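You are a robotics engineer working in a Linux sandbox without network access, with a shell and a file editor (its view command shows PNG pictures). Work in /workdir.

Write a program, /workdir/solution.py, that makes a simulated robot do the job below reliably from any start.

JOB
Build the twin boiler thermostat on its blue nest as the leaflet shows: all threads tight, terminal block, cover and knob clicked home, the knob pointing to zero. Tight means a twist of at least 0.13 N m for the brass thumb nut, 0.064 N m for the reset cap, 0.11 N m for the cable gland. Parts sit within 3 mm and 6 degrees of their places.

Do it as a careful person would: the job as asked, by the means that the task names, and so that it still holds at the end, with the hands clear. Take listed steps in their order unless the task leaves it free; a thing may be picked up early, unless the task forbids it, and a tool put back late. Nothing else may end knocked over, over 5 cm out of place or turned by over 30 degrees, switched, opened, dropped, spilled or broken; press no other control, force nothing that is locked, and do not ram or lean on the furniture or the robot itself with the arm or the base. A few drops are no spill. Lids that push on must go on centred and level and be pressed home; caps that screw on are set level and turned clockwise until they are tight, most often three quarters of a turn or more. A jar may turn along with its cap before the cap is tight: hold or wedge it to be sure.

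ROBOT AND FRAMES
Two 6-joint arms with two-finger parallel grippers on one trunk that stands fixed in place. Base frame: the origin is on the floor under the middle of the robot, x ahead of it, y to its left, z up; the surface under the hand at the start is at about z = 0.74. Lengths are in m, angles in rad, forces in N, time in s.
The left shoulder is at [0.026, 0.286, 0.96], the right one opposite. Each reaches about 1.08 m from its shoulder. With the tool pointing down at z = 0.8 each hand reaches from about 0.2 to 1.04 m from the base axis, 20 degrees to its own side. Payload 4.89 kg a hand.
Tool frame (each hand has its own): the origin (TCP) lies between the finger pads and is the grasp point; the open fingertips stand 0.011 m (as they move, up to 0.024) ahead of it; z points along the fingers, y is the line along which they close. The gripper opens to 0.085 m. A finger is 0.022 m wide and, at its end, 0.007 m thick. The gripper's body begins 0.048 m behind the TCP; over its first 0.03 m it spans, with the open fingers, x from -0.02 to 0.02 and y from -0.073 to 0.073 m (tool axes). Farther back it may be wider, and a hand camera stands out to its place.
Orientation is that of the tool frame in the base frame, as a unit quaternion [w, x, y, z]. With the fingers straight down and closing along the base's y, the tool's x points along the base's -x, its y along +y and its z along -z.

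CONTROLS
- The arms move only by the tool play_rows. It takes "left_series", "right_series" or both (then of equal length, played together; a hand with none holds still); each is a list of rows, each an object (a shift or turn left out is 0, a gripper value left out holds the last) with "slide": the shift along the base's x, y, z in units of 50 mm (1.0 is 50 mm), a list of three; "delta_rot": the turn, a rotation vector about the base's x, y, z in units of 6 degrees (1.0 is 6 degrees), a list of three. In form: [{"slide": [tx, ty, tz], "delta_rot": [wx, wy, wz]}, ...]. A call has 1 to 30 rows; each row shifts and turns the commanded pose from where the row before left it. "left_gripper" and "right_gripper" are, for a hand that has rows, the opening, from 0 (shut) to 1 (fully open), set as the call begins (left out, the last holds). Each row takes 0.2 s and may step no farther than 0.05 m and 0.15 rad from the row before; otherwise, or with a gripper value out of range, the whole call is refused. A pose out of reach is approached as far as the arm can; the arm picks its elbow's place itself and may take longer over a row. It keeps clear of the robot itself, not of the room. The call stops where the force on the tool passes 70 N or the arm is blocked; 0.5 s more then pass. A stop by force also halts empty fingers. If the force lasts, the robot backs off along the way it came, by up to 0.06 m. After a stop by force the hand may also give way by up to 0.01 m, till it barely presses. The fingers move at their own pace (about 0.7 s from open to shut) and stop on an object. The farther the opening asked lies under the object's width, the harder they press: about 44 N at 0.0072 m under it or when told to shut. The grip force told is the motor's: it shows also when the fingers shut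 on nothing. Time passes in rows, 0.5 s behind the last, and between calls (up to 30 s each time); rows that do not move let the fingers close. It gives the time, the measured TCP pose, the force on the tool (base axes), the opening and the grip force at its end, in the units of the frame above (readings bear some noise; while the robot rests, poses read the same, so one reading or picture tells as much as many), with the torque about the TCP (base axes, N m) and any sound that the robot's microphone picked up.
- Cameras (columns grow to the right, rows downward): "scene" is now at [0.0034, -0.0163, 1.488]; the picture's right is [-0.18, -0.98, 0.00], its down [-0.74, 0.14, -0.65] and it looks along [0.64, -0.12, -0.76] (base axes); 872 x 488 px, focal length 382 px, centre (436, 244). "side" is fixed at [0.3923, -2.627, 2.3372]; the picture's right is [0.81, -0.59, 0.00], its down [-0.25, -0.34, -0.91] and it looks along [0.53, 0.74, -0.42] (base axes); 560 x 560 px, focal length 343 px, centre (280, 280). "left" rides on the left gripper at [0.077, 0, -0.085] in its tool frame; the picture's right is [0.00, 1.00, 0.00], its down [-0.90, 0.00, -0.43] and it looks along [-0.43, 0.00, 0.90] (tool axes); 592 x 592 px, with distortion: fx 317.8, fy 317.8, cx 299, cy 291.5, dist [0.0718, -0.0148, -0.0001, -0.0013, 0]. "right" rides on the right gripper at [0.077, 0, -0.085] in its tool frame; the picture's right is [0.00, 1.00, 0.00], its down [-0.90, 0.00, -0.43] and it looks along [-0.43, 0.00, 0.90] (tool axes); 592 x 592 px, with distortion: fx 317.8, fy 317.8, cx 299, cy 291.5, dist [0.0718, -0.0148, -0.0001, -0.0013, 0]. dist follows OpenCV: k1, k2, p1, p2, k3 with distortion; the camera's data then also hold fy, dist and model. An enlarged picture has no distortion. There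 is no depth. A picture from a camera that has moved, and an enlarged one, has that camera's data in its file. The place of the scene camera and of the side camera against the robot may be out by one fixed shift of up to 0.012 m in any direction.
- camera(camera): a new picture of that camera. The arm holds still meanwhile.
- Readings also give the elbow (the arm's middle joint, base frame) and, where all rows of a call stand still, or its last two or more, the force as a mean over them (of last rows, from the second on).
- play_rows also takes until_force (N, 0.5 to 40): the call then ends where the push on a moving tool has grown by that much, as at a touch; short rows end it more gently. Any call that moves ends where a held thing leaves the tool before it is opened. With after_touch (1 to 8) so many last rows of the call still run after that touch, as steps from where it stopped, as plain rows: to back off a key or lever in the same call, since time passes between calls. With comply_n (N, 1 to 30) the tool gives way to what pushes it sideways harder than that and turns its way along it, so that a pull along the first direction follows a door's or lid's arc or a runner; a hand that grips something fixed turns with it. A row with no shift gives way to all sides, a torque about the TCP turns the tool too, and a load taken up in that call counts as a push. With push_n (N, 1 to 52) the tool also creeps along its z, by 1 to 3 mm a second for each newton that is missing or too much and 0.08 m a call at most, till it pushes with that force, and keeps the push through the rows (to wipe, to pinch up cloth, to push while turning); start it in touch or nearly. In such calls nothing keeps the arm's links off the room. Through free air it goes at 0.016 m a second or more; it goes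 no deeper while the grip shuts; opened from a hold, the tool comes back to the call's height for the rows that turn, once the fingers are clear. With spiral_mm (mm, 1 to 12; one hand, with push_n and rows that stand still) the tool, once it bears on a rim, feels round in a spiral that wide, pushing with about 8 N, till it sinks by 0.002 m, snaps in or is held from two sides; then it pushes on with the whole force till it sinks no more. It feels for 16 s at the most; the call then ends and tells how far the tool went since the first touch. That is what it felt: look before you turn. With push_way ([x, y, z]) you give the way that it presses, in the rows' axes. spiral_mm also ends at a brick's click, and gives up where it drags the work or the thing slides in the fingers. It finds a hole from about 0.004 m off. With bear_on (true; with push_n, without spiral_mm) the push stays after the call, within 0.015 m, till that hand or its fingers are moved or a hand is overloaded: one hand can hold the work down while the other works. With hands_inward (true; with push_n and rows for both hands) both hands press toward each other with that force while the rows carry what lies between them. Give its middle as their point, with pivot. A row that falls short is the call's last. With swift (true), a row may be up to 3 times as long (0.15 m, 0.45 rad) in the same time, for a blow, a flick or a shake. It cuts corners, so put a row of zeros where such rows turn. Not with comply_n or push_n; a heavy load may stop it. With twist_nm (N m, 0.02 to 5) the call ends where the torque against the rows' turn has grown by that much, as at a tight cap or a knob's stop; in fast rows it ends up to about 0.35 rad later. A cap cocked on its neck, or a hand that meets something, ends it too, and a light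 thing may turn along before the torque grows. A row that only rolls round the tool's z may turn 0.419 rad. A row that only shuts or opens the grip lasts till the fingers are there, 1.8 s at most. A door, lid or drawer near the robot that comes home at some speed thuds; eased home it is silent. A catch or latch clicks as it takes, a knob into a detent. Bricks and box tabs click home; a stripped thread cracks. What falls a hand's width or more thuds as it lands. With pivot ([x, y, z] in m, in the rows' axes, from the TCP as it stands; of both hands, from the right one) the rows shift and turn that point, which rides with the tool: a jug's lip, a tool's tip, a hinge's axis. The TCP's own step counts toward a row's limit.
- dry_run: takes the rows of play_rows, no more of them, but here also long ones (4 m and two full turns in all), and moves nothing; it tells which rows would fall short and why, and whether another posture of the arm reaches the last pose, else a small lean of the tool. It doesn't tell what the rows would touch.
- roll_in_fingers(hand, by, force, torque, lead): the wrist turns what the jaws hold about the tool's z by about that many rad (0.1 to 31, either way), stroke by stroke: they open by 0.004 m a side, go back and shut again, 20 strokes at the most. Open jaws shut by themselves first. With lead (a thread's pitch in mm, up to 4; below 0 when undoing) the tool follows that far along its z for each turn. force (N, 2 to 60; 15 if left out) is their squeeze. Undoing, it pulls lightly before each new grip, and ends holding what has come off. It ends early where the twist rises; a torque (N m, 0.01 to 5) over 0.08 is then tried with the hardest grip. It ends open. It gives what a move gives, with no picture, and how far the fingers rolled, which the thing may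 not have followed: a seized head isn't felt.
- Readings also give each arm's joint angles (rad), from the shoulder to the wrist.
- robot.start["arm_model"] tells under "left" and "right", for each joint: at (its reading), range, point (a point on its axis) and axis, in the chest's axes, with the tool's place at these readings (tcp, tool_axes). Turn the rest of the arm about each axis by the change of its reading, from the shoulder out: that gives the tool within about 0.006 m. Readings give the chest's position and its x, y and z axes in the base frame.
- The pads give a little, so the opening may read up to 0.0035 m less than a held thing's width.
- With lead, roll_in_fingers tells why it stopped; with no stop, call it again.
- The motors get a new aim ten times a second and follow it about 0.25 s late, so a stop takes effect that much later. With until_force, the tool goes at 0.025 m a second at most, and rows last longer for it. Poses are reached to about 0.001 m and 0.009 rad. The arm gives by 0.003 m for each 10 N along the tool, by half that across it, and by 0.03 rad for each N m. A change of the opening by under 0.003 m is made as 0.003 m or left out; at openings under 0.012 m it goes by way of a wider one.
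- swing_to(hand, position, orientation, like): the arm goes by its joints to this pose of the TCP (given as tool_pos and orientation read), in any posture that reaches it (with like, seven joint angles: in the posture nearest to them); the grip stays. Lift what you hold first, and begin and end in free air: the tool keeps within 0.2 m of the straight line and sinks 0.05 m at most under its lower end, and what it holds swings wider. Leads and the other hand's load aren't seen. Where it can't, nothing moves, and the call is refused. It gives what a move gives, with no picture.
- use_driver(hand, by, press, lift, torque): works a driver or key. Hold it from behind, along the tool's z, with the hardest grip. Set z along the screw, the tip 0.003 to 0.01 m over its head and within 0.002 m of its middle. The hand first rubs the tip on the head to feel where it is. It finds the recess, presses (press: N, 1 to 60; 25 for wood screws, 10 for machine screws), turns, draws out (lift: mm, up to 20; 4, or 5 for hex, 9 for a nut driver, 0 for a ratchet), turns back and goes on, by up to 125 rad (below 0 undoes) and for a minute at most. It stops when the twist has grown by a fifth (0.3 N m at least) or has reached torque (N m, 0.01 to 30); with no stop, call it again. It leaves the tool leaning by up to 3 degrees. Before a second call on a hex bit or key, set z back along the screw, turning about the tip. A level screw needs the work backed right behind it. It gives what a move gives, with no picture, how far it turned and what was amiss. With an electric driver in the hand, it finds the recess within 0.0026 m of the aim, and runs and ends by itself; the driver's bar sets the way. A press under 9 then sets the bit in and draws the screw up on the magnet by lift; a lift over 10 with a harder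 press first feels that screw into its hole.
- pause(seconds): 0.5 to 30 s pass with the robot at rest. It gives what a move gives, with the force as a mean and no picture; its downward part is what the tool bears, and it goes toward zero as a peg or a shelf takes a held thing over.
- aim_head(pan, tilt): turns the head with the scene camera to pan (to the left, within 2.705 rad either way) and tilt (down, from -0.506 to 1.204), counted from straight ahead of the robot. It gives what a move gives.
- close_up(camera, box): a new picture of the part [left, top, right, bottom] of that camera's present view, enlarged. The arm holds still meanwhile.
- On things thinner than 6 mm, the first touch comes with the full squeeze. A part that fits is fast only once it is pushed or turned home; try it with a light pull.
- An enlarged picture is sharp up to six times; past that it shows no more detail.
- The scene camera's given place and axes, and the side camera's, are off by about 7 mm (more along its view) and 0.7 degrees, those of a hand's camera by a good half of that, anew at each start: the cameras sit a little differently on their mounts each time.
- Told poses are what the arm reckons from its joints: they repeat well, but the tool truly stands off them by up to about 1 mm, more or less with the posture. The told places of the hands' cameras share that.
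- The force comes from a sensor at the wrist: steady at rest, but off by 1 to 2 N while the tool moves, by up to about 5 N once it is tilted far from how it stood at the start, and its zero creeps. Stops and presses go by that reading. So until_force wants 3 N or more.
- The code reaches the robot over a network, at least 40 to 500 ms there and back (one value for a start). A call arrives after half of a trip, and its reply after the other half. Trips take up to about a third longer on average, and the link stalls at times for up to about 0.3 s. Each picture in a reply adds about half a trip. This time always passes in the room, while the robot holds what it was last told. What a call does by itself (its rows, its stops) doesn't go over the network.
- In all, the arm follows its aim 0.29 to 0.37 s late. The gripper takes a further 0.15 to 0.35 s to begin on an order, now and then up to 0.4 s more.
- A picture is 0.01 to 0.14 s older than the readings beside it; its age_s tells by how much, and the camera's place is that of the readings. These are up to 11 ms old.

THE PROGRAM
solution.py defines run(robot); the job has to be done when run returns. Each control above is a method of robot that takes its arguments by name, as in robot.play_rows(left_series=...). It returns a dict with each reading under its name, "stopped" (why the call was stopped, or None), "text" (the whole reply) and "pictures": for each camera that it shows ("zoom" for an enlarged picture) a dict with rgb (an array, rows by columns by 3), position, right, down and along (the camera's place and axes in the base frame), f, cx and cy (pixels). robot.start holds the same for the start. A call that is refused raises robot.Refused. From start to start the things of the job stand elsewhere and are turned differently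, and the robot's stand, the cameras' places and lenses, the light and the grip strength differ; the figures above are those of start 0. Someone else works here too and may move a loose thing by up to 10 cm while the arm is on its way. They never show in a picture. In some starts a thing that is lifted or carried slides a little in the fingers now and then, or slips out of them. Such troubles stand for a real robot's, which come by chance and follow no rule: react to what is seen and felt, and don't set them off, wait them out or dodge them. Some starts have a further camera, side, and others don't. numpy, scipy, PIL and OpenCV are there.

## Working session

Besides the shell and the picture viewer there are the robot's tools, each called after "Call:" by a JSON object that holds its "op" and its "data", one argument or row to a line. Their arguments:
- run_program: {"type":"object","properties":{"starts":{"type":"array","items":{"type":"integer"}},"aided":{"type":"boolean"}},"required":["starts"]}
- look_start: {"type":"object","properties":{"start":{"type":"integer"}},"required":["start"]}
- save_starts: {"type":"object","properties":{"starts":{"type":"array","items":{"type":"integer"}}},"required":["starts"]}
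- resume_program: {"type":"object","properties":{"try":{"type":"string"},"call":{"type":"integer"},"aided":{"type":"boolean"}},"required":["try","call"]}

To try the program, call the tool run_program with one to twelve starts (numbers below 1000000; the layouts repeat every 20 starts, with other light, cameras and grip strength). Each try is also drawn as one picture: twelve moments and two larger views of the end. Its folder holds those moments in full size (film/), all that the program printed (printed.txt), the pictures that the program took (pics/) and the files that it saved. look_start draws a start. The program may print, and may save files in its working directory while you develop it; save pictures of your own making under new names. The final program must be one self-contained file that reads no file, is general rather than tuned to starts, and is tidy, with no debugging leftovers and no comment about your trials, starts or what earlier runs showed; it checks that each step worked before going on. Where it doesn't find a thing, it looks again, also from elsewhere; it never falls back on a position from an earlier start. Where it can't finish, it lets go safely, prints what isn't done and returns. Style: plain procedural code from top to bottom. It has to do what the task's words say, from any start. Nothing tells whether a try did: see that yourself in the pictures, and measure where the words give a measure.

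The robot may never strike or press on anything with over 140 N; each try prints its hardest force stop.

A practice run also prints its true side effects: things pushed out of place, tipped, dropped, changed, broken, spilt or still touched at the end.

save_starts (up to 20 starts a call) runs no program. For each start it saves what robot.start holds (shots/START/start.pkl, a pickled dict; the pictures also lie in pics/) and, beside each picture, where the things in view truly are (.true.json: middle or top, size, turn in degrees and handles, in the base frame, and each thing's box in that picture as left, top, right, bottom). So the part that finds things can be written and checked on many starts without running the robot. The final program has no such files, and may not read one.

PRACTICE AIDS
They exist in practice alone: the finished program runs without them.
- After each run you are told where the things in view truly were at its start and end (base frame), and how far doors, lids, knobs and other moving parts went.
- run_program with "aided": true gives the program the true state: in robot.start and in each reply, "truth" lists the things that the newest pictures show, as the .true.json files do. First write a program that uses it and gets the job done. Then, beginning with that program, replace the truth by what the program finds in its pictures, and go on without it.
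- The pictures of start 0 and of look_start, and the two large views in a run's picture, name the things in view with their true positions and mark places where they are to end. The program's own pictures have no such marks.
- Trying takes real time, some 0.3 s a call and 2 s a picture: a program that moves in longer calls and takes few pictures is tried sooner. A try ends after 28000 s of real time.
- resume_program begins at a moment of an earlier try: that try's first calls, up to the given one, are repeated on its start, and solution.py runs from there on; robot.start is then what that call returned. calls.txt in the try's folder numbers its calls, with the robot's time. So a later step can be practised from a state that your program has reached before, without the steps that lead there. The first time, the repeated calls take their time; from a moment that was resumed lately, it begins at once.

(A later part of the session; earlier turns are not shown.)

```bash
cd /workdir && cat src/20_models.py src/25_kinds.py
```

```text
# ---------------------------------------------------------------- fixtures and parts, in millimetres


def peg(x, y, radius, z0, z1, colour):
    return lathe(x, y, [(radius, z0), (radius, z1 - radius), (radius / 2, z1)], colour)


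def bolts(z, *places):
    return [part for x, y in places for part in (rod(x, y, 5, z, z + 0.8, 'steel'), rod(x, y, 3.9, z + 0.8, z + 3.6, 'steel'))]


def wedge(depth, height):
    return stack([[(-212, y, z), (212, y, z), (212, depth - y, z), (-212, depth - y, z)]
                  for y, z in ((0, 0), (0.53 * height, height))], 'paper')


def rest_block(inner, outer):
    return shape(2, box(-inner, inner, -7, 7, 0, 2.5, 'cream'), *bolts(2.5, (8 - inner, 0), (inner - 8, 0)),
                 *[box(a, b, -18, 18, 0, 10, 'cream', 0.8) for a, b in ((-outer, -inner), (inner, outer))])


NEST = shape(2.5, box(-108.1, 108.1, -38.5, 38.5, 0, 8.2, 'blue', 0.8), box(-85.9, -62.1, -25.8, 25.8, 7, 72, 'blue', 0.8),
             box(38.1, 81.8, -25.8, 25.8, 7, 72, 'blue', 0.8), peg(-76, 17, 2.45, 72, 81, 'steel'),
             peg(50, -18, 2.45, 72, 81, 'steel'), *bolts(8, (-100, -28), (-100, 28), (100, -28), (100, 28)))
RACK = shape(2.5, box(-70, 70, -20.1, 20.1, 60.3, 72, 'cream'), bore(-35, 0, 4.8, 60.3, 72), bore(35, 0, 4.8, 60.3, 72),
             box(-70, -62, -20.1, 20.1, 0, 60.3, 'cream'), box(62, 70, -20.1, 20.1, 0, 60.3, 'cream'),
             box(-84, -70, -9, 9, 0, 2.6, 'steel'), box(70, 84, -9, 9, 0, 2.6, 'steel'), *bolts(2.6, (-78, 0), (78, 0)))
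PIN_CUPS = shape(2, box(-18.2, 18.2, -50.2, 50.2, 0, 2.5, 'cream'), *[rod(0, y, 8.85, 2.5, 25, 'cream') for y in (-25, 25)],
                 *[bore(0, y, 2.85, 10, 25) for y in (-25, 25)], *bolts(2.5, (0, -43), (0, 43)))
GLAND_RING = shape(1.5, box(-13.2, 13.2, -26.2, 26.2, 0, 2.3, 'cream'), rod(0, 0, 10.8, 2.3, 10.7, 'cream'),
                   bore(0, 0, 6.1, 2.3, 10.7), *bolts(2.3, (0, -19), (0, 19)))
SPRING_PEGS = shape(2, box(-50.2, 50.2, -14.2, 14.2, 0, 2.8, 'cream'), *[peg(x, 0, 1.8, 2.8, 9.5, 'steel') for x in (-25, 25)],
                    *bolts(2.8, (-42, 0), (42, 0)))
LEAFLET = shape(6, wedge(280, 262))
LEAFLET_FOOT = shape(4, wedge(40, 25), box(-240, 240, -25, 30, -1, 0, 'bench'))
LEAFLET_ROOM = shape(12, box(-230, 290, 200, 300, 0, 130, 'paper'), box(-230, 290, 250, 400, 0, 300, 'paper'))
BACK_PANEL = shape(12, box(-640, 640, 485, 500, 0, 700, 'cream'))
BENCH_FRONT = -0.21
WHOLE_BENCH = np.array([-0.62, BENCH_FRONT]), np.array([0.62, 0.4])
FIXTURES = {'nest': (NEST, at()), 'rack': (RACK, at(-235, 80)), 'pin cups': (PIN_CUPS, at(-385, -50)),
            'gland ring': (GLAND_RING, at(325, -125)), 'spring pegs': (SPRING_PEGS, at(215, -30)),
            'bridge rest': (rest_block(36, 44), at(10, -125)), 'chassis rest': (rest_block(56, 64), at(-235, -125))}

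SWITCHES, POSTS = (-36, 12), (-72, 48)
CHASSIS = shape(
    2, box(-88, 88, -29, 29, 0, 4, 'steel'), bore(-76, 17, 2.7, 0, 4), bore(50, -18, 2.7, 0, 4),
    *[part for x in SWITCHES for part in (rod(x, 0, 9.4, 4, 7, 'steel'), bore(x, 0, 6.2, 6.8, 7))],
    *[rod(x + dx, y, 3.1, 4, 19.5, 'steel') for x in SWITCHES for dx in (-16, 16) for y in (-18, 18)],
    *[peg(x + dx, 18, 1.9, 19.5, 33.8, 'steel') for x in SWITCHES for dx in (-16, 16)],
    *[part for x in POSTS for part in (rod(x, 0, 3.85, 4, 54.2, 'steel'), peg(x, 0, 2.5, 54.2, 66, 'brass'))],
    *[box(x - 0.8, x + 0.8, -15, 15, 4, 5, 'steel') for x in (61.4, 80.6)],
    *[box(x - 5, x + 5, y - 1.2, y + 1.2, 4, 8.5, 'steel') for x in (-64, 64) for y in (-24.8, 24.8)],
    *[box(x - 1.2, x + 1.2, -8, 8, 4, 8.5, 'steel') for x in (-83.8, 83.8)])
SENSOR = shape(1.5, lathe(0, 0, [(1.5, -0.2), (3.25, 2.1), (3.25, 38.8), (1.15, 42.7), (1.15, 58.6)], 'copper'),
               lathe(0, 0, [(2.4, 58.6), (4, 61.1), (4, 65.5)], 'brass'), lathe(0, 0, [(17, 65.5), (18, 66.5), (18, 72.6), (17, 73.6)], 'steel'),
               lathe(0, 0, [(13.5, 73.6), (12, 73.9)], 'steel'), rod(0, 0, 3.8, 73.9, 75.7, 'steel'), crease=0.75)
DECK = shape(1.5, box(-22, 22, -24, 24, 0, 10, 'cream'), bore(0, 0, 2.9, 0, 10),
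             *[part for s in (-1, 1) for part in (bore(16 * s, 18, 2.3, 0, 10), rod(16 * s, 0, 3.5, 10, 18.2, 'cream'),
                                                  box(11 * s - 3, 11 * s + 3, -22, -11, 10, 10.8, 'brass'),
                                                  rod(11 * s, -16.5, 2.5, 10.8, 11.4, 'dark'))],
             peg(-16, 0, 1.93, 18.2, 26, 'steel'), peg(16, 0, 1.93, 18.2, 31, 'green'))
PIN = shape(0.8, lathe(0, 0, [(1.2, 0), (2.45, 1.9), (2.45, 13.1)], 'red'), rod(0, 0, 5.8, 13.1, 20.8, 'red'))
BLADE = shape(1, box(-22, 22, -8.5, 8.5, 0, 1.3, 'copper'), box(-22, 22, -8.5, -7.1, 1.3, 8.2, 'copper'),
              box(-22, 22, 7.1, 8.5, 1.3, 8.2, 'copper'), rod(0, 0, 2.7, 1.3, 2.6, 'steel'),
              bore(-16, 0, 2.8, 0, 1.3), bore(16, 0, 2.8, 0, 1.3))
SPRING = shape(0.8, rod(0, 0, 4.8, 0, 13.3, 'green'), bore(0, 0, 3.65, 0, 13.3))
TERMINAL = shape(1.2, box(-8, 8, -20, 20, 0, 15.6, 'blue', 1), *[rod(0, y, 3.3, 15.6, 16.2, 'dark') for y in (-15, -5, 5, 15)])
BRIDGE = shape(1.5, box(-70, 70, -15.6, 15.6, 0, 2.2, 'steel'), bore(-60, 0, 2.95, 0, 2.2), bore(60, 0, 2.95, 0, 2.2),
               box(-40, 40, -15.6, -13.6, 2.2, 8.3, 'steel'), box(-40, 40, 13.6, 15.6, 2.2, 8.3, 'steel'),
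               rod(-24, 0, 5.85, 2.2, 7.8, 'brass', 6), peg(-24, 0, 2.9, 7.8, 37, 'brass'),
               rod(24, 0, 5.85, 2.2, 7.8, 'steel', 6), peg(24, 0, 2.85, 7.8, 30, 'red'))
NUT = shape(1, rod(0, 0, 6.6, 0, 1.8, 'brass'), lathe(0, 0, [(9.6, 1.8), (9.9, 2.4), (9.9, 9.6), (9.5, 10.5)], 'brass'),
            bore(0, 0, 2.87, 0, 10.5))
COVER = shape(2.5, box(-88, 88, -29, 29, 69, 71.2, 'grey'), *[box(-87.5, 87.5, y - 1, y + 1, 0, 69, 'grey') for y in (-28, 28)],
              *[box(x - 1, x + 1, -28.5, 28.5, 0, 69, 'grey') for x in (-87, 87)],
              rod(-36, 0, 15, 71.2, 73.6, 'grey'), bore(-36, 0, 4.3, 69, 73.6), rod(12, 0, 6.4, 71.2, 77, 'grey'),
              bore(12, 0, 4, 69, 77), rod(65, 0, 10.8, 71.2, 73.3, 'grey'), bore(65, 0, 5.9, 69, 73.3))
GLAND = shape(1, lathe(0, 0, [(4.4, 0), (5.4, 1.5), (5.4, 6)], 'white'), rod(0, 0, 12.6, 6, 11, 'white', 6),
              rod(0, 0, 8.9, 11, 14, 'white'), lathe(0, 0, [(11.4, 14), (11.4, 24.3), (8.5, 29.1)], 'white'),
              bore(0, 0, 4.4, 24.3, 29.1))
CAP = shape(1, rod(0, 0, 10.4, 0, 15.4, 'red'))
BEZEL = shape(1.2, rod(0, 0, 22, 0, 7.2, 'steel'), bore(0, 0, 15.5, 0, 7.2))
KNOB = shape(1.2, rod(0, 0, 14.15, 0, 20.9, 'dark'), box(1.9, 15, -1.3, 1.3, 20.7, 21.4, 'white'),
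             box(13.5, 15, -1.3, 1.3, 1, 20.7, 'white'))


# ---------------------------------------------------------------- what is known about each kind of part


def tilted(degrees):
    """The direction, in a round part's frame, that points up when it leans by so much."""
    return np.sin(np.radians(degrees)), 0, np.cos(np.radians(degrees))


def pinch(width, x0, x1, z0, z1, aims=(0,), place=np.eye(4), makeshift=False):
    """Two faces that the pads can press on, across the y of place; aims are places along its x.
    A makeshift one only serves to get a part out of an awkward place."""
    x, z = np.meshgrid(np.linspace(x0, x1, int((x1 - x0) / 2) + 1), np.linspace(z0, z1, int(z1 - z0) + 2))
    return SimpleNamespace(width=width, patch=np.column_stack([x.ravel(), 0 * x.ravel(), z.ravel()]), aims=aims, place=place,
                           makeshift=makeshift)


def flatwise(z0, z1, x0, x1, y0, y1, aims=(0,)):
    """A makeshift pinch on a part's top and bottom faces."""
    return pinch(z1 - z0, x0, x1, y0, y1, aims, frame(turn([-np.pi / 2, 0, 0]), (0, 0, (z0 + z1) / 2 * MM)), True)


def kind_of(name, model, turns, mark, pinches, rests=((0, 0, 1),), lean=0.0, flips=(), stands=((0, 0, 1),), holders=(), body=None):
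    """turns: in how many ways it is the same about its z.
    mark: colour, size and places of what gives it away in a picture. body: the same, for when that is hidden.
    rests, lean: how it is likely to lie. flips: turns that look much alike. stands, holders: where it can be put down."""
    marks = [(colour, size * MM, np.array(points) * MM) for colour, size, *points in filter(None, (mark, body))]
    return SimpleNamespace(name=name, model=model, round=turns == ROUND, marks=marks,
                           turns=np.array([at(yaw=2 * np.pi * i / turns) for i in range(turns)]), pinches=pinches, grasps=None,
                           rests=unit(rests), lean=lean, flips=np.radians([(0, 0, 0), *flips]), stands=unit(stands), holders=holders,
                           sides=resting_sides(model))


ROUND, END_FOR_END = 24, [(0, 0, 180)]
ACROSS, UPRIGHT_OR_SIDE = at(yaw=np.pi / 2), [(0, 0, 1), (1, 0, 0)]
OVER_THE_RIM = [frame(turn([side * np.pi / 2, 0, 0]), (0, 0, 35.6 * MM)) for side in (-1, 1)]
KINDS = {kind.name: kind for kind in (
    kind_of('terminal', TERMINAL, 2, ('blue', 14, (0, 0, 8)),
            [pinch(40, -7, 7, 1, 14.6), pinch(16, -19, 19, 1, 14.6, (0, -14, 14), ACROSS), flatwise(0, 16.2, -4, 4, -18, 18)],
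            stands=UPRIGHT_OR_SIDE),
    kind_of('cap', CAP, ROUND, ('red', 16, (0, 0, 8)), [pinch(20.8, 0, 0, 0, 15), flatwise(0, 15.4, -7, 7, -7, 7)], stands=UPRIGHT_OR_SIDE),
    kind_of('blade', BLADE, 2, ('copper', 14, (0, 0, 3)),
            [pinch(17, -22, 22, 0, 8.2, (0, -12, 12)), pinch(44, -8, 8, 0, 8.2, place=ACROSS), flatwise(0, 8.2, -22, 22, -8.5, 8.5)],
            stands=[(0, 0, 1), (0, 1, 0)]),
    kind_of('pin', PIN, ROUND, ('red', 9, (0, 0, 16)),
            [pinch(11.6, 0, 0, 13.1, 20.8), pinch(4.9, 0, 0, 2, 12, makeshift=True), flatwise(0, 20.8, 0, 0, -0.5, 0.5)],
            stands=[tilted(74), tilted(90)], holders=[('pin cups', at(0, y, 11.9)) for y in (-25, 25)]),
    kind_of('spring', SPRING, ROUND, ('green', 8, (0, 0, 7)), [pinch(9.6, 0, 0, 0, 13.3), flatwise(0, 13.3, -3.4, 3.4, -3.4, 3.4)],
            holders=[('spring pegs', at(x, 0, 2.8)) for x in (-25, 25)]),
    kind_of('nut', NUT, ROUND, ('brass', 14, (0, 0, 5)), [pinch(19.7, 0, 0, 1.5, 10.2), flatwise(0, 10.5, -6.5, 6.5, -6.5, 6.5)],
            stands=UPRIGHT_OR_SIDE),
    kind_of('chassis', CHASSIS, 1, ('brass', 5, (48, 0, 60)),
            [pinch(42.2, -20, -4, 4, 19.5, [-12]), pinch(58, -80, 80, 0, 4, (0, -45, 45), makeshift=True),
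             *[pinch(7.7, 0, 0, 25, 54, place=at(x) @ ACROSS, makeshift=True) for x in POSTS],
             *[pinch(22.2, 0, 0, 4, 19.5, place=at(-12, y) @ ACROSS, makeshift=True) for y in (-18, 18)]],
            lean=0.3, flips=END_FOR_END, body=('steel', 30, (-50, 0, 2), (0, 0, 2), (50, 0, 2))),
    kind_of('bridge', BRIDGE, 1, ('red', 6, (24, 0, 19)),
            [pinch(31.2, -40, 40, 0, 8.3, (0, -15, 15, -30, 30)), pinch(31.2, -70, 70, 0, 2.2, (-55, 55, -70, 70), makeshift=True),
             pinch(5.8, 0, 0, 10, 34, place=at(-24) @ ACROSS, makeshift=True), pinch(53.7, 0, 0, 10, 27, place=ACROSS, makeshift=True),
             flatwise(0, 8.3, -40, 40, -15.6, 15.6), flatwise(0, 2.2, -70, 70, -15.6, 15.6, (-58, 58))],
            lean=0.6, flips=END_FOR_END, body=('steel', 20, (-40, 0, 1), (0, 0, 1), (40, 0, 1))),
    kind_of('cover', COVER, 1, ('grey', 45, (-40, 0, 36), (0, 0, 36), (40, 0, 36)),
            [pinch(58, -88, 88, 0, 71, (0, -30, 30, -55, 55)), *[pinch(71.2, -88, 88, 16, 29, (0, -30, 30), place) for place in OVER_THE_RIM]],
            rests=[(0, 1, 0), (0, -1, 0), (0, 0, 1)], flips=[(0, 0, 180), (180, 0, 0), (0, 180, 0)],
            stands=[(0, 0, 1), (1, 0, 0), (-1, 0, 0), (0, 1, 0), (0, -1, 0)]),
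    kind_of('deck', DECK, 1, ('cream', 25, (0, 0, 7)),
            [pinch(48, -22, 22, 0, 10, (0, -10, 10)), pinch(44, -24, 24, 0, 10, (0, -10, 10), ACROSS), flatwise(0, 10, -22, 22, -24, 24)],
            lean=0.4, flips=END_FOR_END, stands=[(0, 0, 1), (0, 1, 0), (0, -1, 0)]),
    kind_of('sensor', SENSOR, ROUND, ('copper', 5, (0, 0, 10), (0, 0, 21), (0, 0, 32)),
            [pinch(36, 0, 0, 66.5, 72.6), pinch(6.5, 0, 0, 18, 39, makeshift=True)],
            rests=[tilted(77)], lean=1.5, stands=[tilted(76.5)], holders=[('rack', at(x, 0, 6.5)) for x in (-35, 35)],
            body=('steel', 25, (0, 0, 70))),
    kind_of('gland', GLAND, ROUND, ('white', 18, (0, 0, 17)), [pinch(22.8, 0, 0, 14, 24.3), flatwise(0, 29.1, -3, 3, -3, 3)],
            rests=[tilted(91)], lean=0.7, flips=[(0, 0, 20), (0, 0, 40)], stands=[tilted(91), (0, 0, 1)],
            holders=[('gland ring', at(0, 0, 4.7))]),
    kind_of('knob', KNOB, 1, ('dark', 22, (0, 0, 10)),
            [*[pinch(28.3, 0, 0, 0, 20.5, place=at(yaw=yaw)) for yaw in (0, -0.6, 0.6)], flatwise(0, 21.2, -10, 10, -10, 10),
             *[pinch(29, 0, 0, 0, 20.5, place=at(yaw=yaw), makeshift=True) for yaw in (-1.2, 1.2)]],
            stands=[(0, 0, 1), (1, 0, 0), (-1, 0, 0)]),
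    kind_of('bezel', BEZEL, ROUND, (None, 10, (0, 0, 4)), [pinch(44, 0, 0, 0, 7.2), flatwise(0, 7.2, -15, 15, -15, 15)],
            body=('steel', 12, (0, 19, 4), (19, 0, 4), (-19, 0, 4))))}
REVERSIBLE = ('spring', 'bezel')
UNDERSIDES = {'nut': shape(1, rod(0, 0, 6.5, 0.3, 0.4, 'brass')), 'cap': shape(1, rod(0, 0, 6.9, 0.3, 0.4, 'red'))}

# The leaflet's steps: the kind of part and its seat in the frame of the chassis, which lies on the nest's towers.
ON_NEST = at(0, 0, 72)
STEPS = [('chassis', at()),
         *[('sensor', at(x, 0, -58.5)) for x in SWITCHES],
         *[('deck', at(x, 0, 19.5)) for x in SWITCHES],
         *[('pin', at(x, 0, 17.3)) for x in SWITCHES],
         *[('blade', at(x, 0, 38)) for x in SWITCHES],
         *[('spring', at(x + 16, 0, 39.5)) for x in SWITCHES],
         ('terminal', at(71, 0, 4)),
         ('bridge', at(-12, 0, 54.2)),
         *[('nut', at(x, 0, 57.8)) for x in POSTS],
         ('cover', at(0, 0, 4)),
         ('gland', at(65, 0, 71.3)),
         ('cap', at(12, 0, 75.2)),
         ('bezel', at(-36, 0, 75.2)),
         ('knob', at(-36, 0, 77.6, np.pi))]

# Threads: turns, pitch (mm) and the twist that counts as tight (N m). Clicks: how high (mm) the part stands before it is pressed.
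THREADS = {'nut': (6, 0.8, 0.13), 'gland': (3, 1.2, 0.11), 'cap': (3, 1.0, 0.064)}
CLICKS = {'terminal': 2.6, 'cover': 0.6, 'knob': 2.8}
```

```bash
cd /workdir && cat src/70_handle.py src/80_job.py
```

```text
# ---------------------------------------------------------------- taking a part


def part_picture(hand, kind, pose, margin=6 * MM):
    return picture_of(hand, apply(pose, kind.model.corners), margin)


def picture_in_hand(part):
    """A picture of the held part, as taken in the frame of the tool."""
    view = part_picture(part.hand, part.kind, tool(part.hand) @ part.in_hand)
    return SimpleNamespace(**{**vars(view), 'told': CAMERA_MOUNT, 'blockers': [(view.blockers[0][0], np.eye(4))]})


def traced(part, view, others):
    """The held part's model with the edges that face this camera, and with those that the picture shows on it as well."""
    model, local = part.kind.model, inverse(eye_pose(view)) @ part.in_hand
    eye, tensor = inverse(local)[:3, 3], gradients(view.rgb, 1.5)
    own, skin = facing_edges(model, eye), model.skin[dot(model.normals, eye - model.skin) > 0]
    own = own[unblocked(view, model, part.in_hand, model.points[own], [])]
    samples = apply(local, skin[unblocked(view, model, part.in_hand, skin, others)])
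    if min(len(samples), len(own)) < 20:
        return model
    strength = np.sqrt(tensor[..., 2])
    rows, columns = np.nonzero(strength > 10)
    slope = np.arctan2(tensor[rows, columns, 1], tensor[rows, columns, 0]) / 2
    uv, normals = np.column_stack([columns, rows]), np.column_stack([np.cos(slope), np.sin(slope)])
    beside = [strength[tuple(np.clip(np.round(uv + side * normals), 0, len(strength) - 1).astype(int).T[::-1])] for side in (-1, 1)]
    distance, nearest = cKDTree(pixels(view, samples)).query(uv)
    depth = samples[nearest, 2:]
    points, lengths = apply(inverse(local), np.column_stack([(uv - view.centre) / view.f, np.ones(len(uv))]) * depth), depth[:, 0] / view.f
    keep = np.flatnonzero((strength[rows, columns] >= np.maximum(*beside)) & (distance * lengths < 0.9 * model.step)
                          & (np.abs(apply(part.in_hand, points)[:, 1]) < (part.width / 2 - 1) * MM))
    stride = len(keep) // 600 + 1
    keep = keep[::stride]
    points = np.concatenate([model.points[own], points[keep]])
    return SimpleNamespace(**{
        **vars(model), 'points': points, 'faces': np.tile(unit(eye - points)[:, None], (1, 2, 1)), 'sharp': np.ones(len(points), bool),
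        'tangents': np.concatenate([model.tangents[own], np.cross(UP, normals[keep] @ np.eye(2, 3)) @ local[:3, :3]]),
        'weights': np.concatenate([model.weights[own], stride * lengths[keep] / model.step]), 'radii': 0 * model.radii, 'templates': {}})


def holding(part):
    return -4 < finger_gap(part.hand) - part.width < 1.5


def slid_poses(part, view, pads, sideways):
    """The held part's pose as it was, and those that the picture suggests if it has sunk along the z of pads or swung about its y."""
    arm = np.linalg.norm(apply(part.in_hand, part.kind.model.corners) - pads[:3, 3], axis=1).max()
    pitches, chosen = 8 * np.sinh(np.arange(-14, 15) / 8) * np.clip(MM / arm, 0.012, 0.04), [part.in_hand]
    poses = [pads @ frame(turn([0, pitch, 0]), (side * MM, 0, fall * MM)) @ inverse(pads) @ part.in_hand
             for pitch in pitches for fall in range(-4, 9) for side in range(-sideways, sideways + 1)]
    for pose in ranked(part.trace, poses, [view], 0.7 * MM)[:60]:
        if len(chosen) < 4 and all(apart(part.kind, pose, other) > 1.2 * MM for other in chosen):
            chosen.append(pose)
    return chosen


def look_in_hand(part):
    """Measure where the held part now sits between the fingers. Tells whether it was found there."""
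    if not holding(part):
        return False
    view, fits = picture_in_hand(part), []
    pads = frame(aligning(UP, -(view.tool[2, :3] + part.traced_at[2, :3]) * [1, 0, 1]), (0, 0, (fingertip(part.width) - 3) * MM))
    sideways = min(round(3 * angle(view.tool[2, :3], part.traced_at[2, :3])), 2)
    spread = [(0.15 + 0.3 * sideways) * MM, 0.4 * MM, MM, 0.01, 0.03, 0.01]
    for pose in slid_poses(part, view, pads, sideways):
        motion, score = fit_group([(part.trace, pose)], pads, [view], (1.4 if fits else 0.7) * MM, spread)
        change = inverse(pads) @ motion @ pose @ inverse(part.in_hand) @ pads
        unlikely = np.abs(change[:3, 3]) @ [14, 4, 4] + 0.25 * abs(change[0, 2])
        fits.append(((0.92 if fits else 1) * score - unlikely, score, motion @ pose))
    _, score, pose = max(fits, key=lambda fit: fit[0])
    if score > 0.28 and apart(part.kind, pose, part.in_hand) > 0.6 * MM:
        part.in_hand = pose
        part.trace, part.traced_at = traced(part, view, []), view.tool
    return score > 0.28


def feel_to(hand, goal, force=6.0, step=0.005):
    """Go straight to goal unless something is met. Tells whether nothing was."""
    return move(hand, goal, step, until_force=force)


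def withdraw(hand, way, distance, first=0.0):
    """Back a hand away, slowly at first unless a longer first step is given."""
    start = tool(hand)
    steps = np.concatenate([[0.003, 0.008, 0.017], np.arange(0.03, distance, 0.02), [distance]])
    return play(hand, [shifted(start, way * k) for k in steps[(steps >= first) & (steps <= distance)]])


def least_score(part):
    """How well a picture has to bear out a part that is to be gripped: the more often it was found again, the less."""
    return max(0.45 - 0.1 * part.misses, 0.25)


def close_in(part, plan, grip, views):
    """Bring the open fingers around a part, with a last look on the way, and close them. Tells whether they hold it."""
    hand, back, before = plan.hand, -plan.take[:3, 2], part.pose
    if not move(hand, shifted(before @ grip, back * 0.05), 0.025) or not feel_to(hand, shifted(before @ grip, back * 0.015)):
        return False
    last = part_picture(hand, part.kind, part.pose)
    if in_sight(part, last) and not all(relocate(part, some, 1.4 * MM, 0.73 * least_score(part)) for some in ([last], [*views, last])):
        return False
    if not feel_to(hand, part.pose @ grip, step=0.004):
        return False
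    set_gap(hand, 0)
    return holding(part)


def take(part, plan):
    """Look at a part, grip it as planned and lift it. Tells whether it is in the hand."""
    kind, hand, gap, back = part.kind, plan.hand, plan.gap, -plan.take[:3, 2]
    grip, planned, part.hand, part.width = inverse(part.pose) @ plan.take, part.pose, hand, plan.width
    entry = clear_pose(hand, plan.take, back, gap, 0.06)
    if entry is None or not travel(hand, entry, gap):
        part.shunned.append((hand, plan.take))
        return False
    views = [part_picture(hand, kind, part.pose, 10 * MM)]
    if (in_sight(part, views[0]) or not part.misses) and not relocate(part, views, 3 * MM, least_score(part), roam=True):
        part.shunned += [(hand, plan.take)] * (part.misses > 1)
        lose(part)
        return False
    if apart(kind, planned, part.pose) > 3 * MM:
        return False
    if not close_in(part, plan, grip, views):
        set_gap(hand, gap)
        withdraw(hand, back, max((entry - tool(hand))[:3, 3] @ back, 0.02))
        part.shunned.append((hand, plan.take))
        lose(part)
        return False
    cell.held, part.in_hand = part, inverse(tool(hand)) @ part.pose
    part.shunned, part.misses, part.stuck, part.touched = [], 0, 0, cell.reading['t']
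    view = picture_in_hand(part)
    others = [(model, inverse(view.tool) @ pose) for model, pose in obstacles()]
    part.in_hand, _ = refit(kind, part.in_hand, [view], 2.5 * MM, [0.0005, 0.002, 0.0002, 0.01, 0.01, 0.05], others)
    part.trace = traced(part, view, others)
    part.traced_at, part.gripped = view.tool, part.in_hand
    return withdraw(hand, plan.way, 0.07 if plan.way[2] > 0.99 else 0.12)


def push_clear(part):
    """Push a part along the bench, out of a place where it can't be gripped."""
    plan = plan_push(part, obstacles(part))
    if plan and travel(plan.hand, plan.entry, 0):
        if feel_to(plan.hand, plan.start):
            feel_to(plan.hand, shifted(plan.start, plan.shift), 10)
            part.pose, part.pushed = shifted(part.pose, plan.shift), plan.shift
        withdraw(plan.hand, -plan.start[:3, 2], np.linalg.norm((plan.entry - plan.start)[:3, 3]))


# ---------------------------------------------------------------- making a part fast

ROLL_LIMIT = 2.85


def wrist_roll(hand):
    return posture(hand, tool(hand)[None])[0][0, 5]


def wrist_twist(hand):
    """The torque against a clockwise turn about the tool's z."""
    return -tool(hand)[:3, 2] @ cell.reading[hand + '_wrist_torque']


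def spin(hand, by, rest=0, **options):
    """Roll the tool about its z, then let it rest for so many rows. Gives the turns that it made."""
    start, before, count = tool(hand), wrist_roll(hand), int(abs(by) / 0.41) + 1
    play(hand, [start @ at(yaw=by * min(k + 1, count) / count) for k in range(count + rest)], **options)
    return (wrist_roll(hand) - before) / (2 * np.pi)


def regrip(part, roll, place):
    """Open the fingers, roll them round the part and grip it again with the tool at place. Gives the twist while open."""
    hand = part.hand
    set_gap(hand, part.width + 5.5)
    spin(hand, roll - wrist_roll(hand))
    idle = wrist_twist(hand)
    play(hand, [frame(tool(hand)[:3, :3], place)] * 3, part.width - 8)
    return idle


def tighten(part, place, least):
    """Turn the part on in small steps until the twist is well over least, unless it turns freely. Gives the highest twist."""
    idle, highest = regrip(part, min(wrist_roll(part.hand), 1.0), place), 0.0
    for step in range(26):
        spin(part.hand, 0.06, rest=2)
        highest = max(highest, wrist_twist(part.hand) - idle)
        if highest > least + 0.045 or step > 7 and highest < 0.05:
            break
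    return highest


def screw_down(part):
    """Turn the held part down its thread, stroke by stroke, and tighten it. If that fails, take it off again and say so."""
    hand, (turns, pitch, least) = part.hand, THREADS[part.kind.name]
    start, turned = tool(hand)[:3, 3], 0.0
    for _ in range(2 * turns + 2):
        turned += spin(hand, ROLL_LIMIT - wrist_roll(hand), twist_nm=0.09)
        place = start - min(turned, turns) * pitch * MM * UP
        if cell.reading['stopped'] or turned > turns:
            highest = tighten(part, place - 1.5 * MM * UP * (part.kind.name == 'nut'), least)
            if highest > 0.6 * least and turned > 0.6 * turns:
                highest = highest if highest > 1.1 * least else tighten(part, place - 2.5 * MM * UP, least)
                cell.doubts += [f'a {part.kind.name} took a twist of only {highest:.3f} N m'] * int(highest < least)
                return True
            if highest > least:
                break
        regrip(part, -ROLL_LIMIT, place)
        if not holding(part):
            return False
    order('roll_in_fingers', hand=hand, by=-min(2 * np.pi * (turned + 1), 31), force=40, lead=-pitch)
    set_gap(hand, 0)
    return False


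def clicked():
    return any('snap' in sound or 'click' in sound for sound in cell.sounds)


def press_on(part, place):
    """Press on top of a part that is not held, with the fingers shut."""
    hand, top = part.hand, part.pose[2, 3] + (71.2 * MM if part.kind.name == 'cover' else part.kind.model.high[2])
    touch = frame(tool(hand)[:3, :3], (*place[:2], top + fingertip(0) * MM))
    if travel(hand, shifted(touch, 0.03 * UP), 0) and not feel_to(hand, shifted(touch, -0.004 * UP), step=0.004):
        play(hand, [tool(hand)] * 12, push_n=50)
    withdraw(hand, UP, 0.07, 0.03)


# ---------------------------------------------------------------- putting a part down


def base_picture(hand, part, wanted):
    """A picture of what lies around the place where a part is wanted."""
    reach = 0.8 * min(part.kind.model.radius + 0.04, 0.1)
    corners = reach * np.array(list(product((-1, 1), (-1, 1), (0,)))) @ cell.nest[:3, :3].T
    return picture_of(hand, apply(wanted, part.kind.model.middle) + corners, 0.01)


def lookout(part, wanted, things):
    """A pose above the place where the held part is wanted from which the camera sees past the part."""
    points = points_near(things, wanted[:3, 3], part.kind.model.radius + 0.03)[::20]
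    for side in (0, 0.05, -0.05, 0.09, -0.09, 0.13, -0.13, 0):
        pose = clear_pose(part.hand, wanted @ inverse(part.in_hand) @ frame(pos=(0, side, 0)), UP, part.width)
        if pose is not None:
            back = inverse(pose @ part.in_hand)
            if not len(points) or hidden(part.kind.model, apply(back, points), apply(back @ pose, CAMERA_MOUNT[:3, 3])).mean() < 0.3:
                break
    return pose


def hover_height(model, pose, things):
    """How far above this pose a part is still 5 mm from the things that it goes onto."""
    points = points_near(things, apply(pose, model.middle), model.radius + 0.1)
    for height in np.arange(0.1, 0.008, -0.001):
        if clearance(model, apply(inverse(shifted(pose, height * UP)), points), 6 * MM).min(initial=1) < 5 * MM:
            return height + MM
    return 0.008


def sits_askew(part, plan):
    """Whether the held part has slid so far between the fingers that it is better gripped anew than put as planned."""
    goal, swung = plan.wanted @ inverse(part.in_hand), angle(part.in_hand[:3, 2], part.gripped[:3, 2])
    slide, points = apart(part.kind, part.in_hand, part.gripped), points_near(obstacles(), goal[:3, 3], 0.2)
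    if not plan.target.base or slide < MM or part.slides > 2:
        return False
    if plan.target.seat and (part.kind.name in THREADS or part.kind.name in CLICKS):
        return slide > 1.5 * MM or swung > 0.04
    return swung > 0.11 or room_for_gripper(goal[None], part.width + 6, part.width + 3, points)[0] < 0.3


def bring(part, plan):
    """Carry the held part to just above its place and line it up. Gives the pose that it is to have there, or None."""
    hand, wanted, things = part.hand, plan.wanted, base_things(plan.target.base)
    pose = lookout(part, wanted, things)
    if pose is None or not travel(hand, pose):
        return None
    views, height = [], hover_height(part.kind.model, wanted, things)
    for closer in (True, False):
        if not look_in_hand(part):
            return None
        if sits_askew(part, plan):
            part.slides += 1
            return None
        if things:
            views.append(base_picture(hand, part, wanted))
            motion, score = fit_group(things, frame(pos=plan.wanted[:3, 3]), views, 2.5 * MM, [0.002, 0.002, 0.0001, 0.0005, 0.0005, 0.01])
            wanted = motion @ plan.wanted
            if plan.target.seat and score < 0.2:
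                return None
        goal = shifted(wanted @ inverse(part.in_hand), height * UP)
        if closer and not (travel(hand, shifted(goal, 0.015 * UP)) and feel_to(hand, goal)):
            return None
    return wanted if move(hand, goal) else None


def height_over(part, wanted):
    return (tool(part.hand)[2, 3] - (wanted @ inverse(part.in_hand))[2, 3]) / MM


def insert(part, wanted, plan):
    """Let the held part down into its place, feeling for the way in if it catches. Tells whether it went in."""
    hand, name = part.hand, part.kind.name if plan.target.seat else None
    proud = THREADS[name][0] * THREADS[name][1] if name in THREADS else CLICKS.get(name, 0)
    caught, jammed = (1.7, 5) if name in THREADS else (1.3, 1.6) if name == 'bezel' else (2.2, 2.5)
    feel_to(hand, shifted(wanted @ inverse(part.in_hand), -(0.007 + plan.target.drop) * UP), 8 if plan.target.base else 4, 0.0035)
    if not plan.target.base or not holding(part):
        return holding(part) and height_over(part, wanted) < 6
    if height_over(part, wanted) > proud + caught or name and part.jams:
        play(hand, [tool(hand)] * 3, push_n=10, spiral_mm=4, push_way=[0, 0, -1])
    return holding(part) and (-4 - plan.target.drop / MM < height_over(part, wanted) < proud + jammed or name in CLICKS and clicked())


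def let_go(part):
    """Open the fingers and draw them away from the part."""
    hand, pressing = part.hand, abs(cell.reading[part.hand + '_ft_force'][2]) > 6
    part.pose, cell.held = tool(hand) @ part.in_hand, None
    set_gap(hand, part.width + 6)
    withdraw(hand, -tool(hand)[:3, 2], 0.07, 0.03 if pressing else 0)


def stayed(part, wanted, exactly):
    """Look whether a part that was let go lies where it was wanted: exactly, or else thereabouts."""
    for again in (False, True):
        part.pose = wanted
        views = pictures_around(apply(wanted, part.kind.model.middle), max(part.kind.model.radius, 0.05)) if again \
            else [part_picture(part.hand, part.kind, wanted, (10 if exactly else 20) * MM)]
        if relocate(part, views, 3 * MM, 0.33 if again and exactly else 0.45, roam=not exactly) \
                and not (exactly and apart(part.kind, part.pose, wanted) > (3 + again) * MM):
            return True
    return False


def put(part, plan):
    """Set the held part down as planned, make it fast if this is its seat, and look whether it stayed there."""
    hand, name = part.hand, part.kind.name if plan.target.seat else None
    for _ in range(2):
        wanted, cell.sounds = bring(part, plan), []
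        if wanted is None:
            return False
        if insert(part, wanted, plan):
            break
        part.jams += plan.target.seat
        withdraw(hand, UP, 0.03 + max(part.kind.model.high[2], 0.01))
    else:
        return False
    if name in THREADS and not screw_down(part):
        part.jams += 1
        withdraw(hand, UP, 0.05)
        return False
    if name in CLICKS:
        play(hand, [tool(hand)] * 10, push_n=35)
    let_go(part)
    if name in CLICKS and not clicked():
        press_on(part, apply(wanted, [-12 * MM * (name == 'cover'), 0, 0]))
    fast = name in THREADS or name in CLICKS and clicked()
    if not stayed(part, plan.target.fall @ shifted(wanted, -plan.target.drop * UP), plan.target.base is not None):
        if not fast:
            part.tumbled = True
            lose(part)
            return False
        cell.doubts.append(f'the {name} is fast, but was not seen in its place')
    if name in CLICKS and not fast:
        part.presses += 1
        if part.presses < 3:
            return False
        cell.doubts.append(f'the {name} was not heard to click')
    if plan.target.seat:
        part.pose, part.seated = plan.wanted, True
    return True


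def set_aside(part):
    """Free the hand of a part that could not be put where it was wanted, or note that it has fallen."""
    hand = part.hand
    set_gap(hand, 0)
    plan = holding(part) and plan_for_held(part, obstacles())
    if plan:
        put(part, plan)
    if cell.held is None:
        return
    if finger_gap(hand) > 2:
        for spot in free_spots(obstacles()):
            goal = frame(tool(hand)[:3, :3], spot)
            above = clear_pose(hand, goal, UP, part.width)
            if above is not None and travel(hand, above):
                feel_to(hand, goal, 5)
                break
    let_go(part)
    part.tumbled = True
    lose(part)


# ---------------------------------------------------------------- the job


def move_away(part, place):
    things = obstacles(part)
    return plan_move(part, ways_aside(part, place, things), things)


def next_move(parts, seat):
    """The part to move next, and how: first what lies on the nest, then one of these parts, else what hems them in."""
    for other in loose_parts():
        plan = not any(other is part for part in parts[:1]) and on_nest(other) and move_away(other, cell.nest[:3, 3])
        if plan:
            return other, plan
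    for part in parts:
        plan = plan_move(part, ways_to_seat(part, seat, obstacles(part)), obstacles(part))
        if plan:
            return part, plan
    points = apply(parts[0].pose, parts[0].kind.model.cloud[::5])
    others = [other for other in loose_parts() if other is not parts[0]]
    gaps = [clearance(other.kind.model, apply(inverse(other.pose), points), 0.07).min() for other in others]
    for i in np.argsort(gaps)[:np.sum(np.array(gaps) < 0.07)]:
        plan = move_away(others[i], points.mean(axis=0))
        if plan:
            return others[i], plan
    return None, None


def build_in(kind, seat):
    """Do one step of the leaflet. Tells whether a part of this kind now sits in that seat."""
    wanted, searches = [part for part in cell.parts if part.kind is kind and not part.seated], 0
    for _ in range(24):
        for part in cell.parts:
            if part.pose is None and part.last is not None:
                look_for(part)
        parts = sorted([part for part in wanted if part.pose is not None], key=lambda part: (base_of(part) is None, -part.touched))
        for part in parts if kind.name not in THREADS and kind.name not in CLICKS else ():
            if apart(kind, part.pose, seat) < 2 * MM:
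                part.pose, part.seated = seat, True
                return True
        part, plan = next_move(parts, seat) if parts else (None, None)
        if plan is None:
            searches += 1
            if searches > 6:
                return False
            if parts:
                if parts[0].stuck:
                    push_clear(parts[0])
                parts[0].stuck = min(parts[0].stuck + 1, 2)
                lose(parts[0])
            look_for((parts or wanted)[0])
        elif take(part, plan) and put(part, plan) and part.seated:
            return True
        if cell.held is not None:
            set_aside(cell.held)
    return False


def run(robot):
    cell.robot, cell.reading, done = robot, dict(robot.start), 0
    try:
        if not survey_bench():
            print('The nest was not found.')
        while cell.parts and done < len(STEPS) and build_in(KINDS[STEPS[done][0]], cell.nest @ ON_NEST @ STEPS[done][1]):
            done += 1
    except robot.Refused as refusal:
        print('The robot refused a call:', refusal)
        if cell.held is not None:
            set_aside(cell.held)
    travel(cell.working, park_pose(cell.working))
    if done < len(STEPS):
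        print('Not done:', ', '.join(name for name, _ in STEPS[done:]))
    for doubt in cell.doubts:
        print('Not sure to be done:', doubt)
    if done == len(STEPS) and not cell.doubts:
        print('The thermostat is built.')
```

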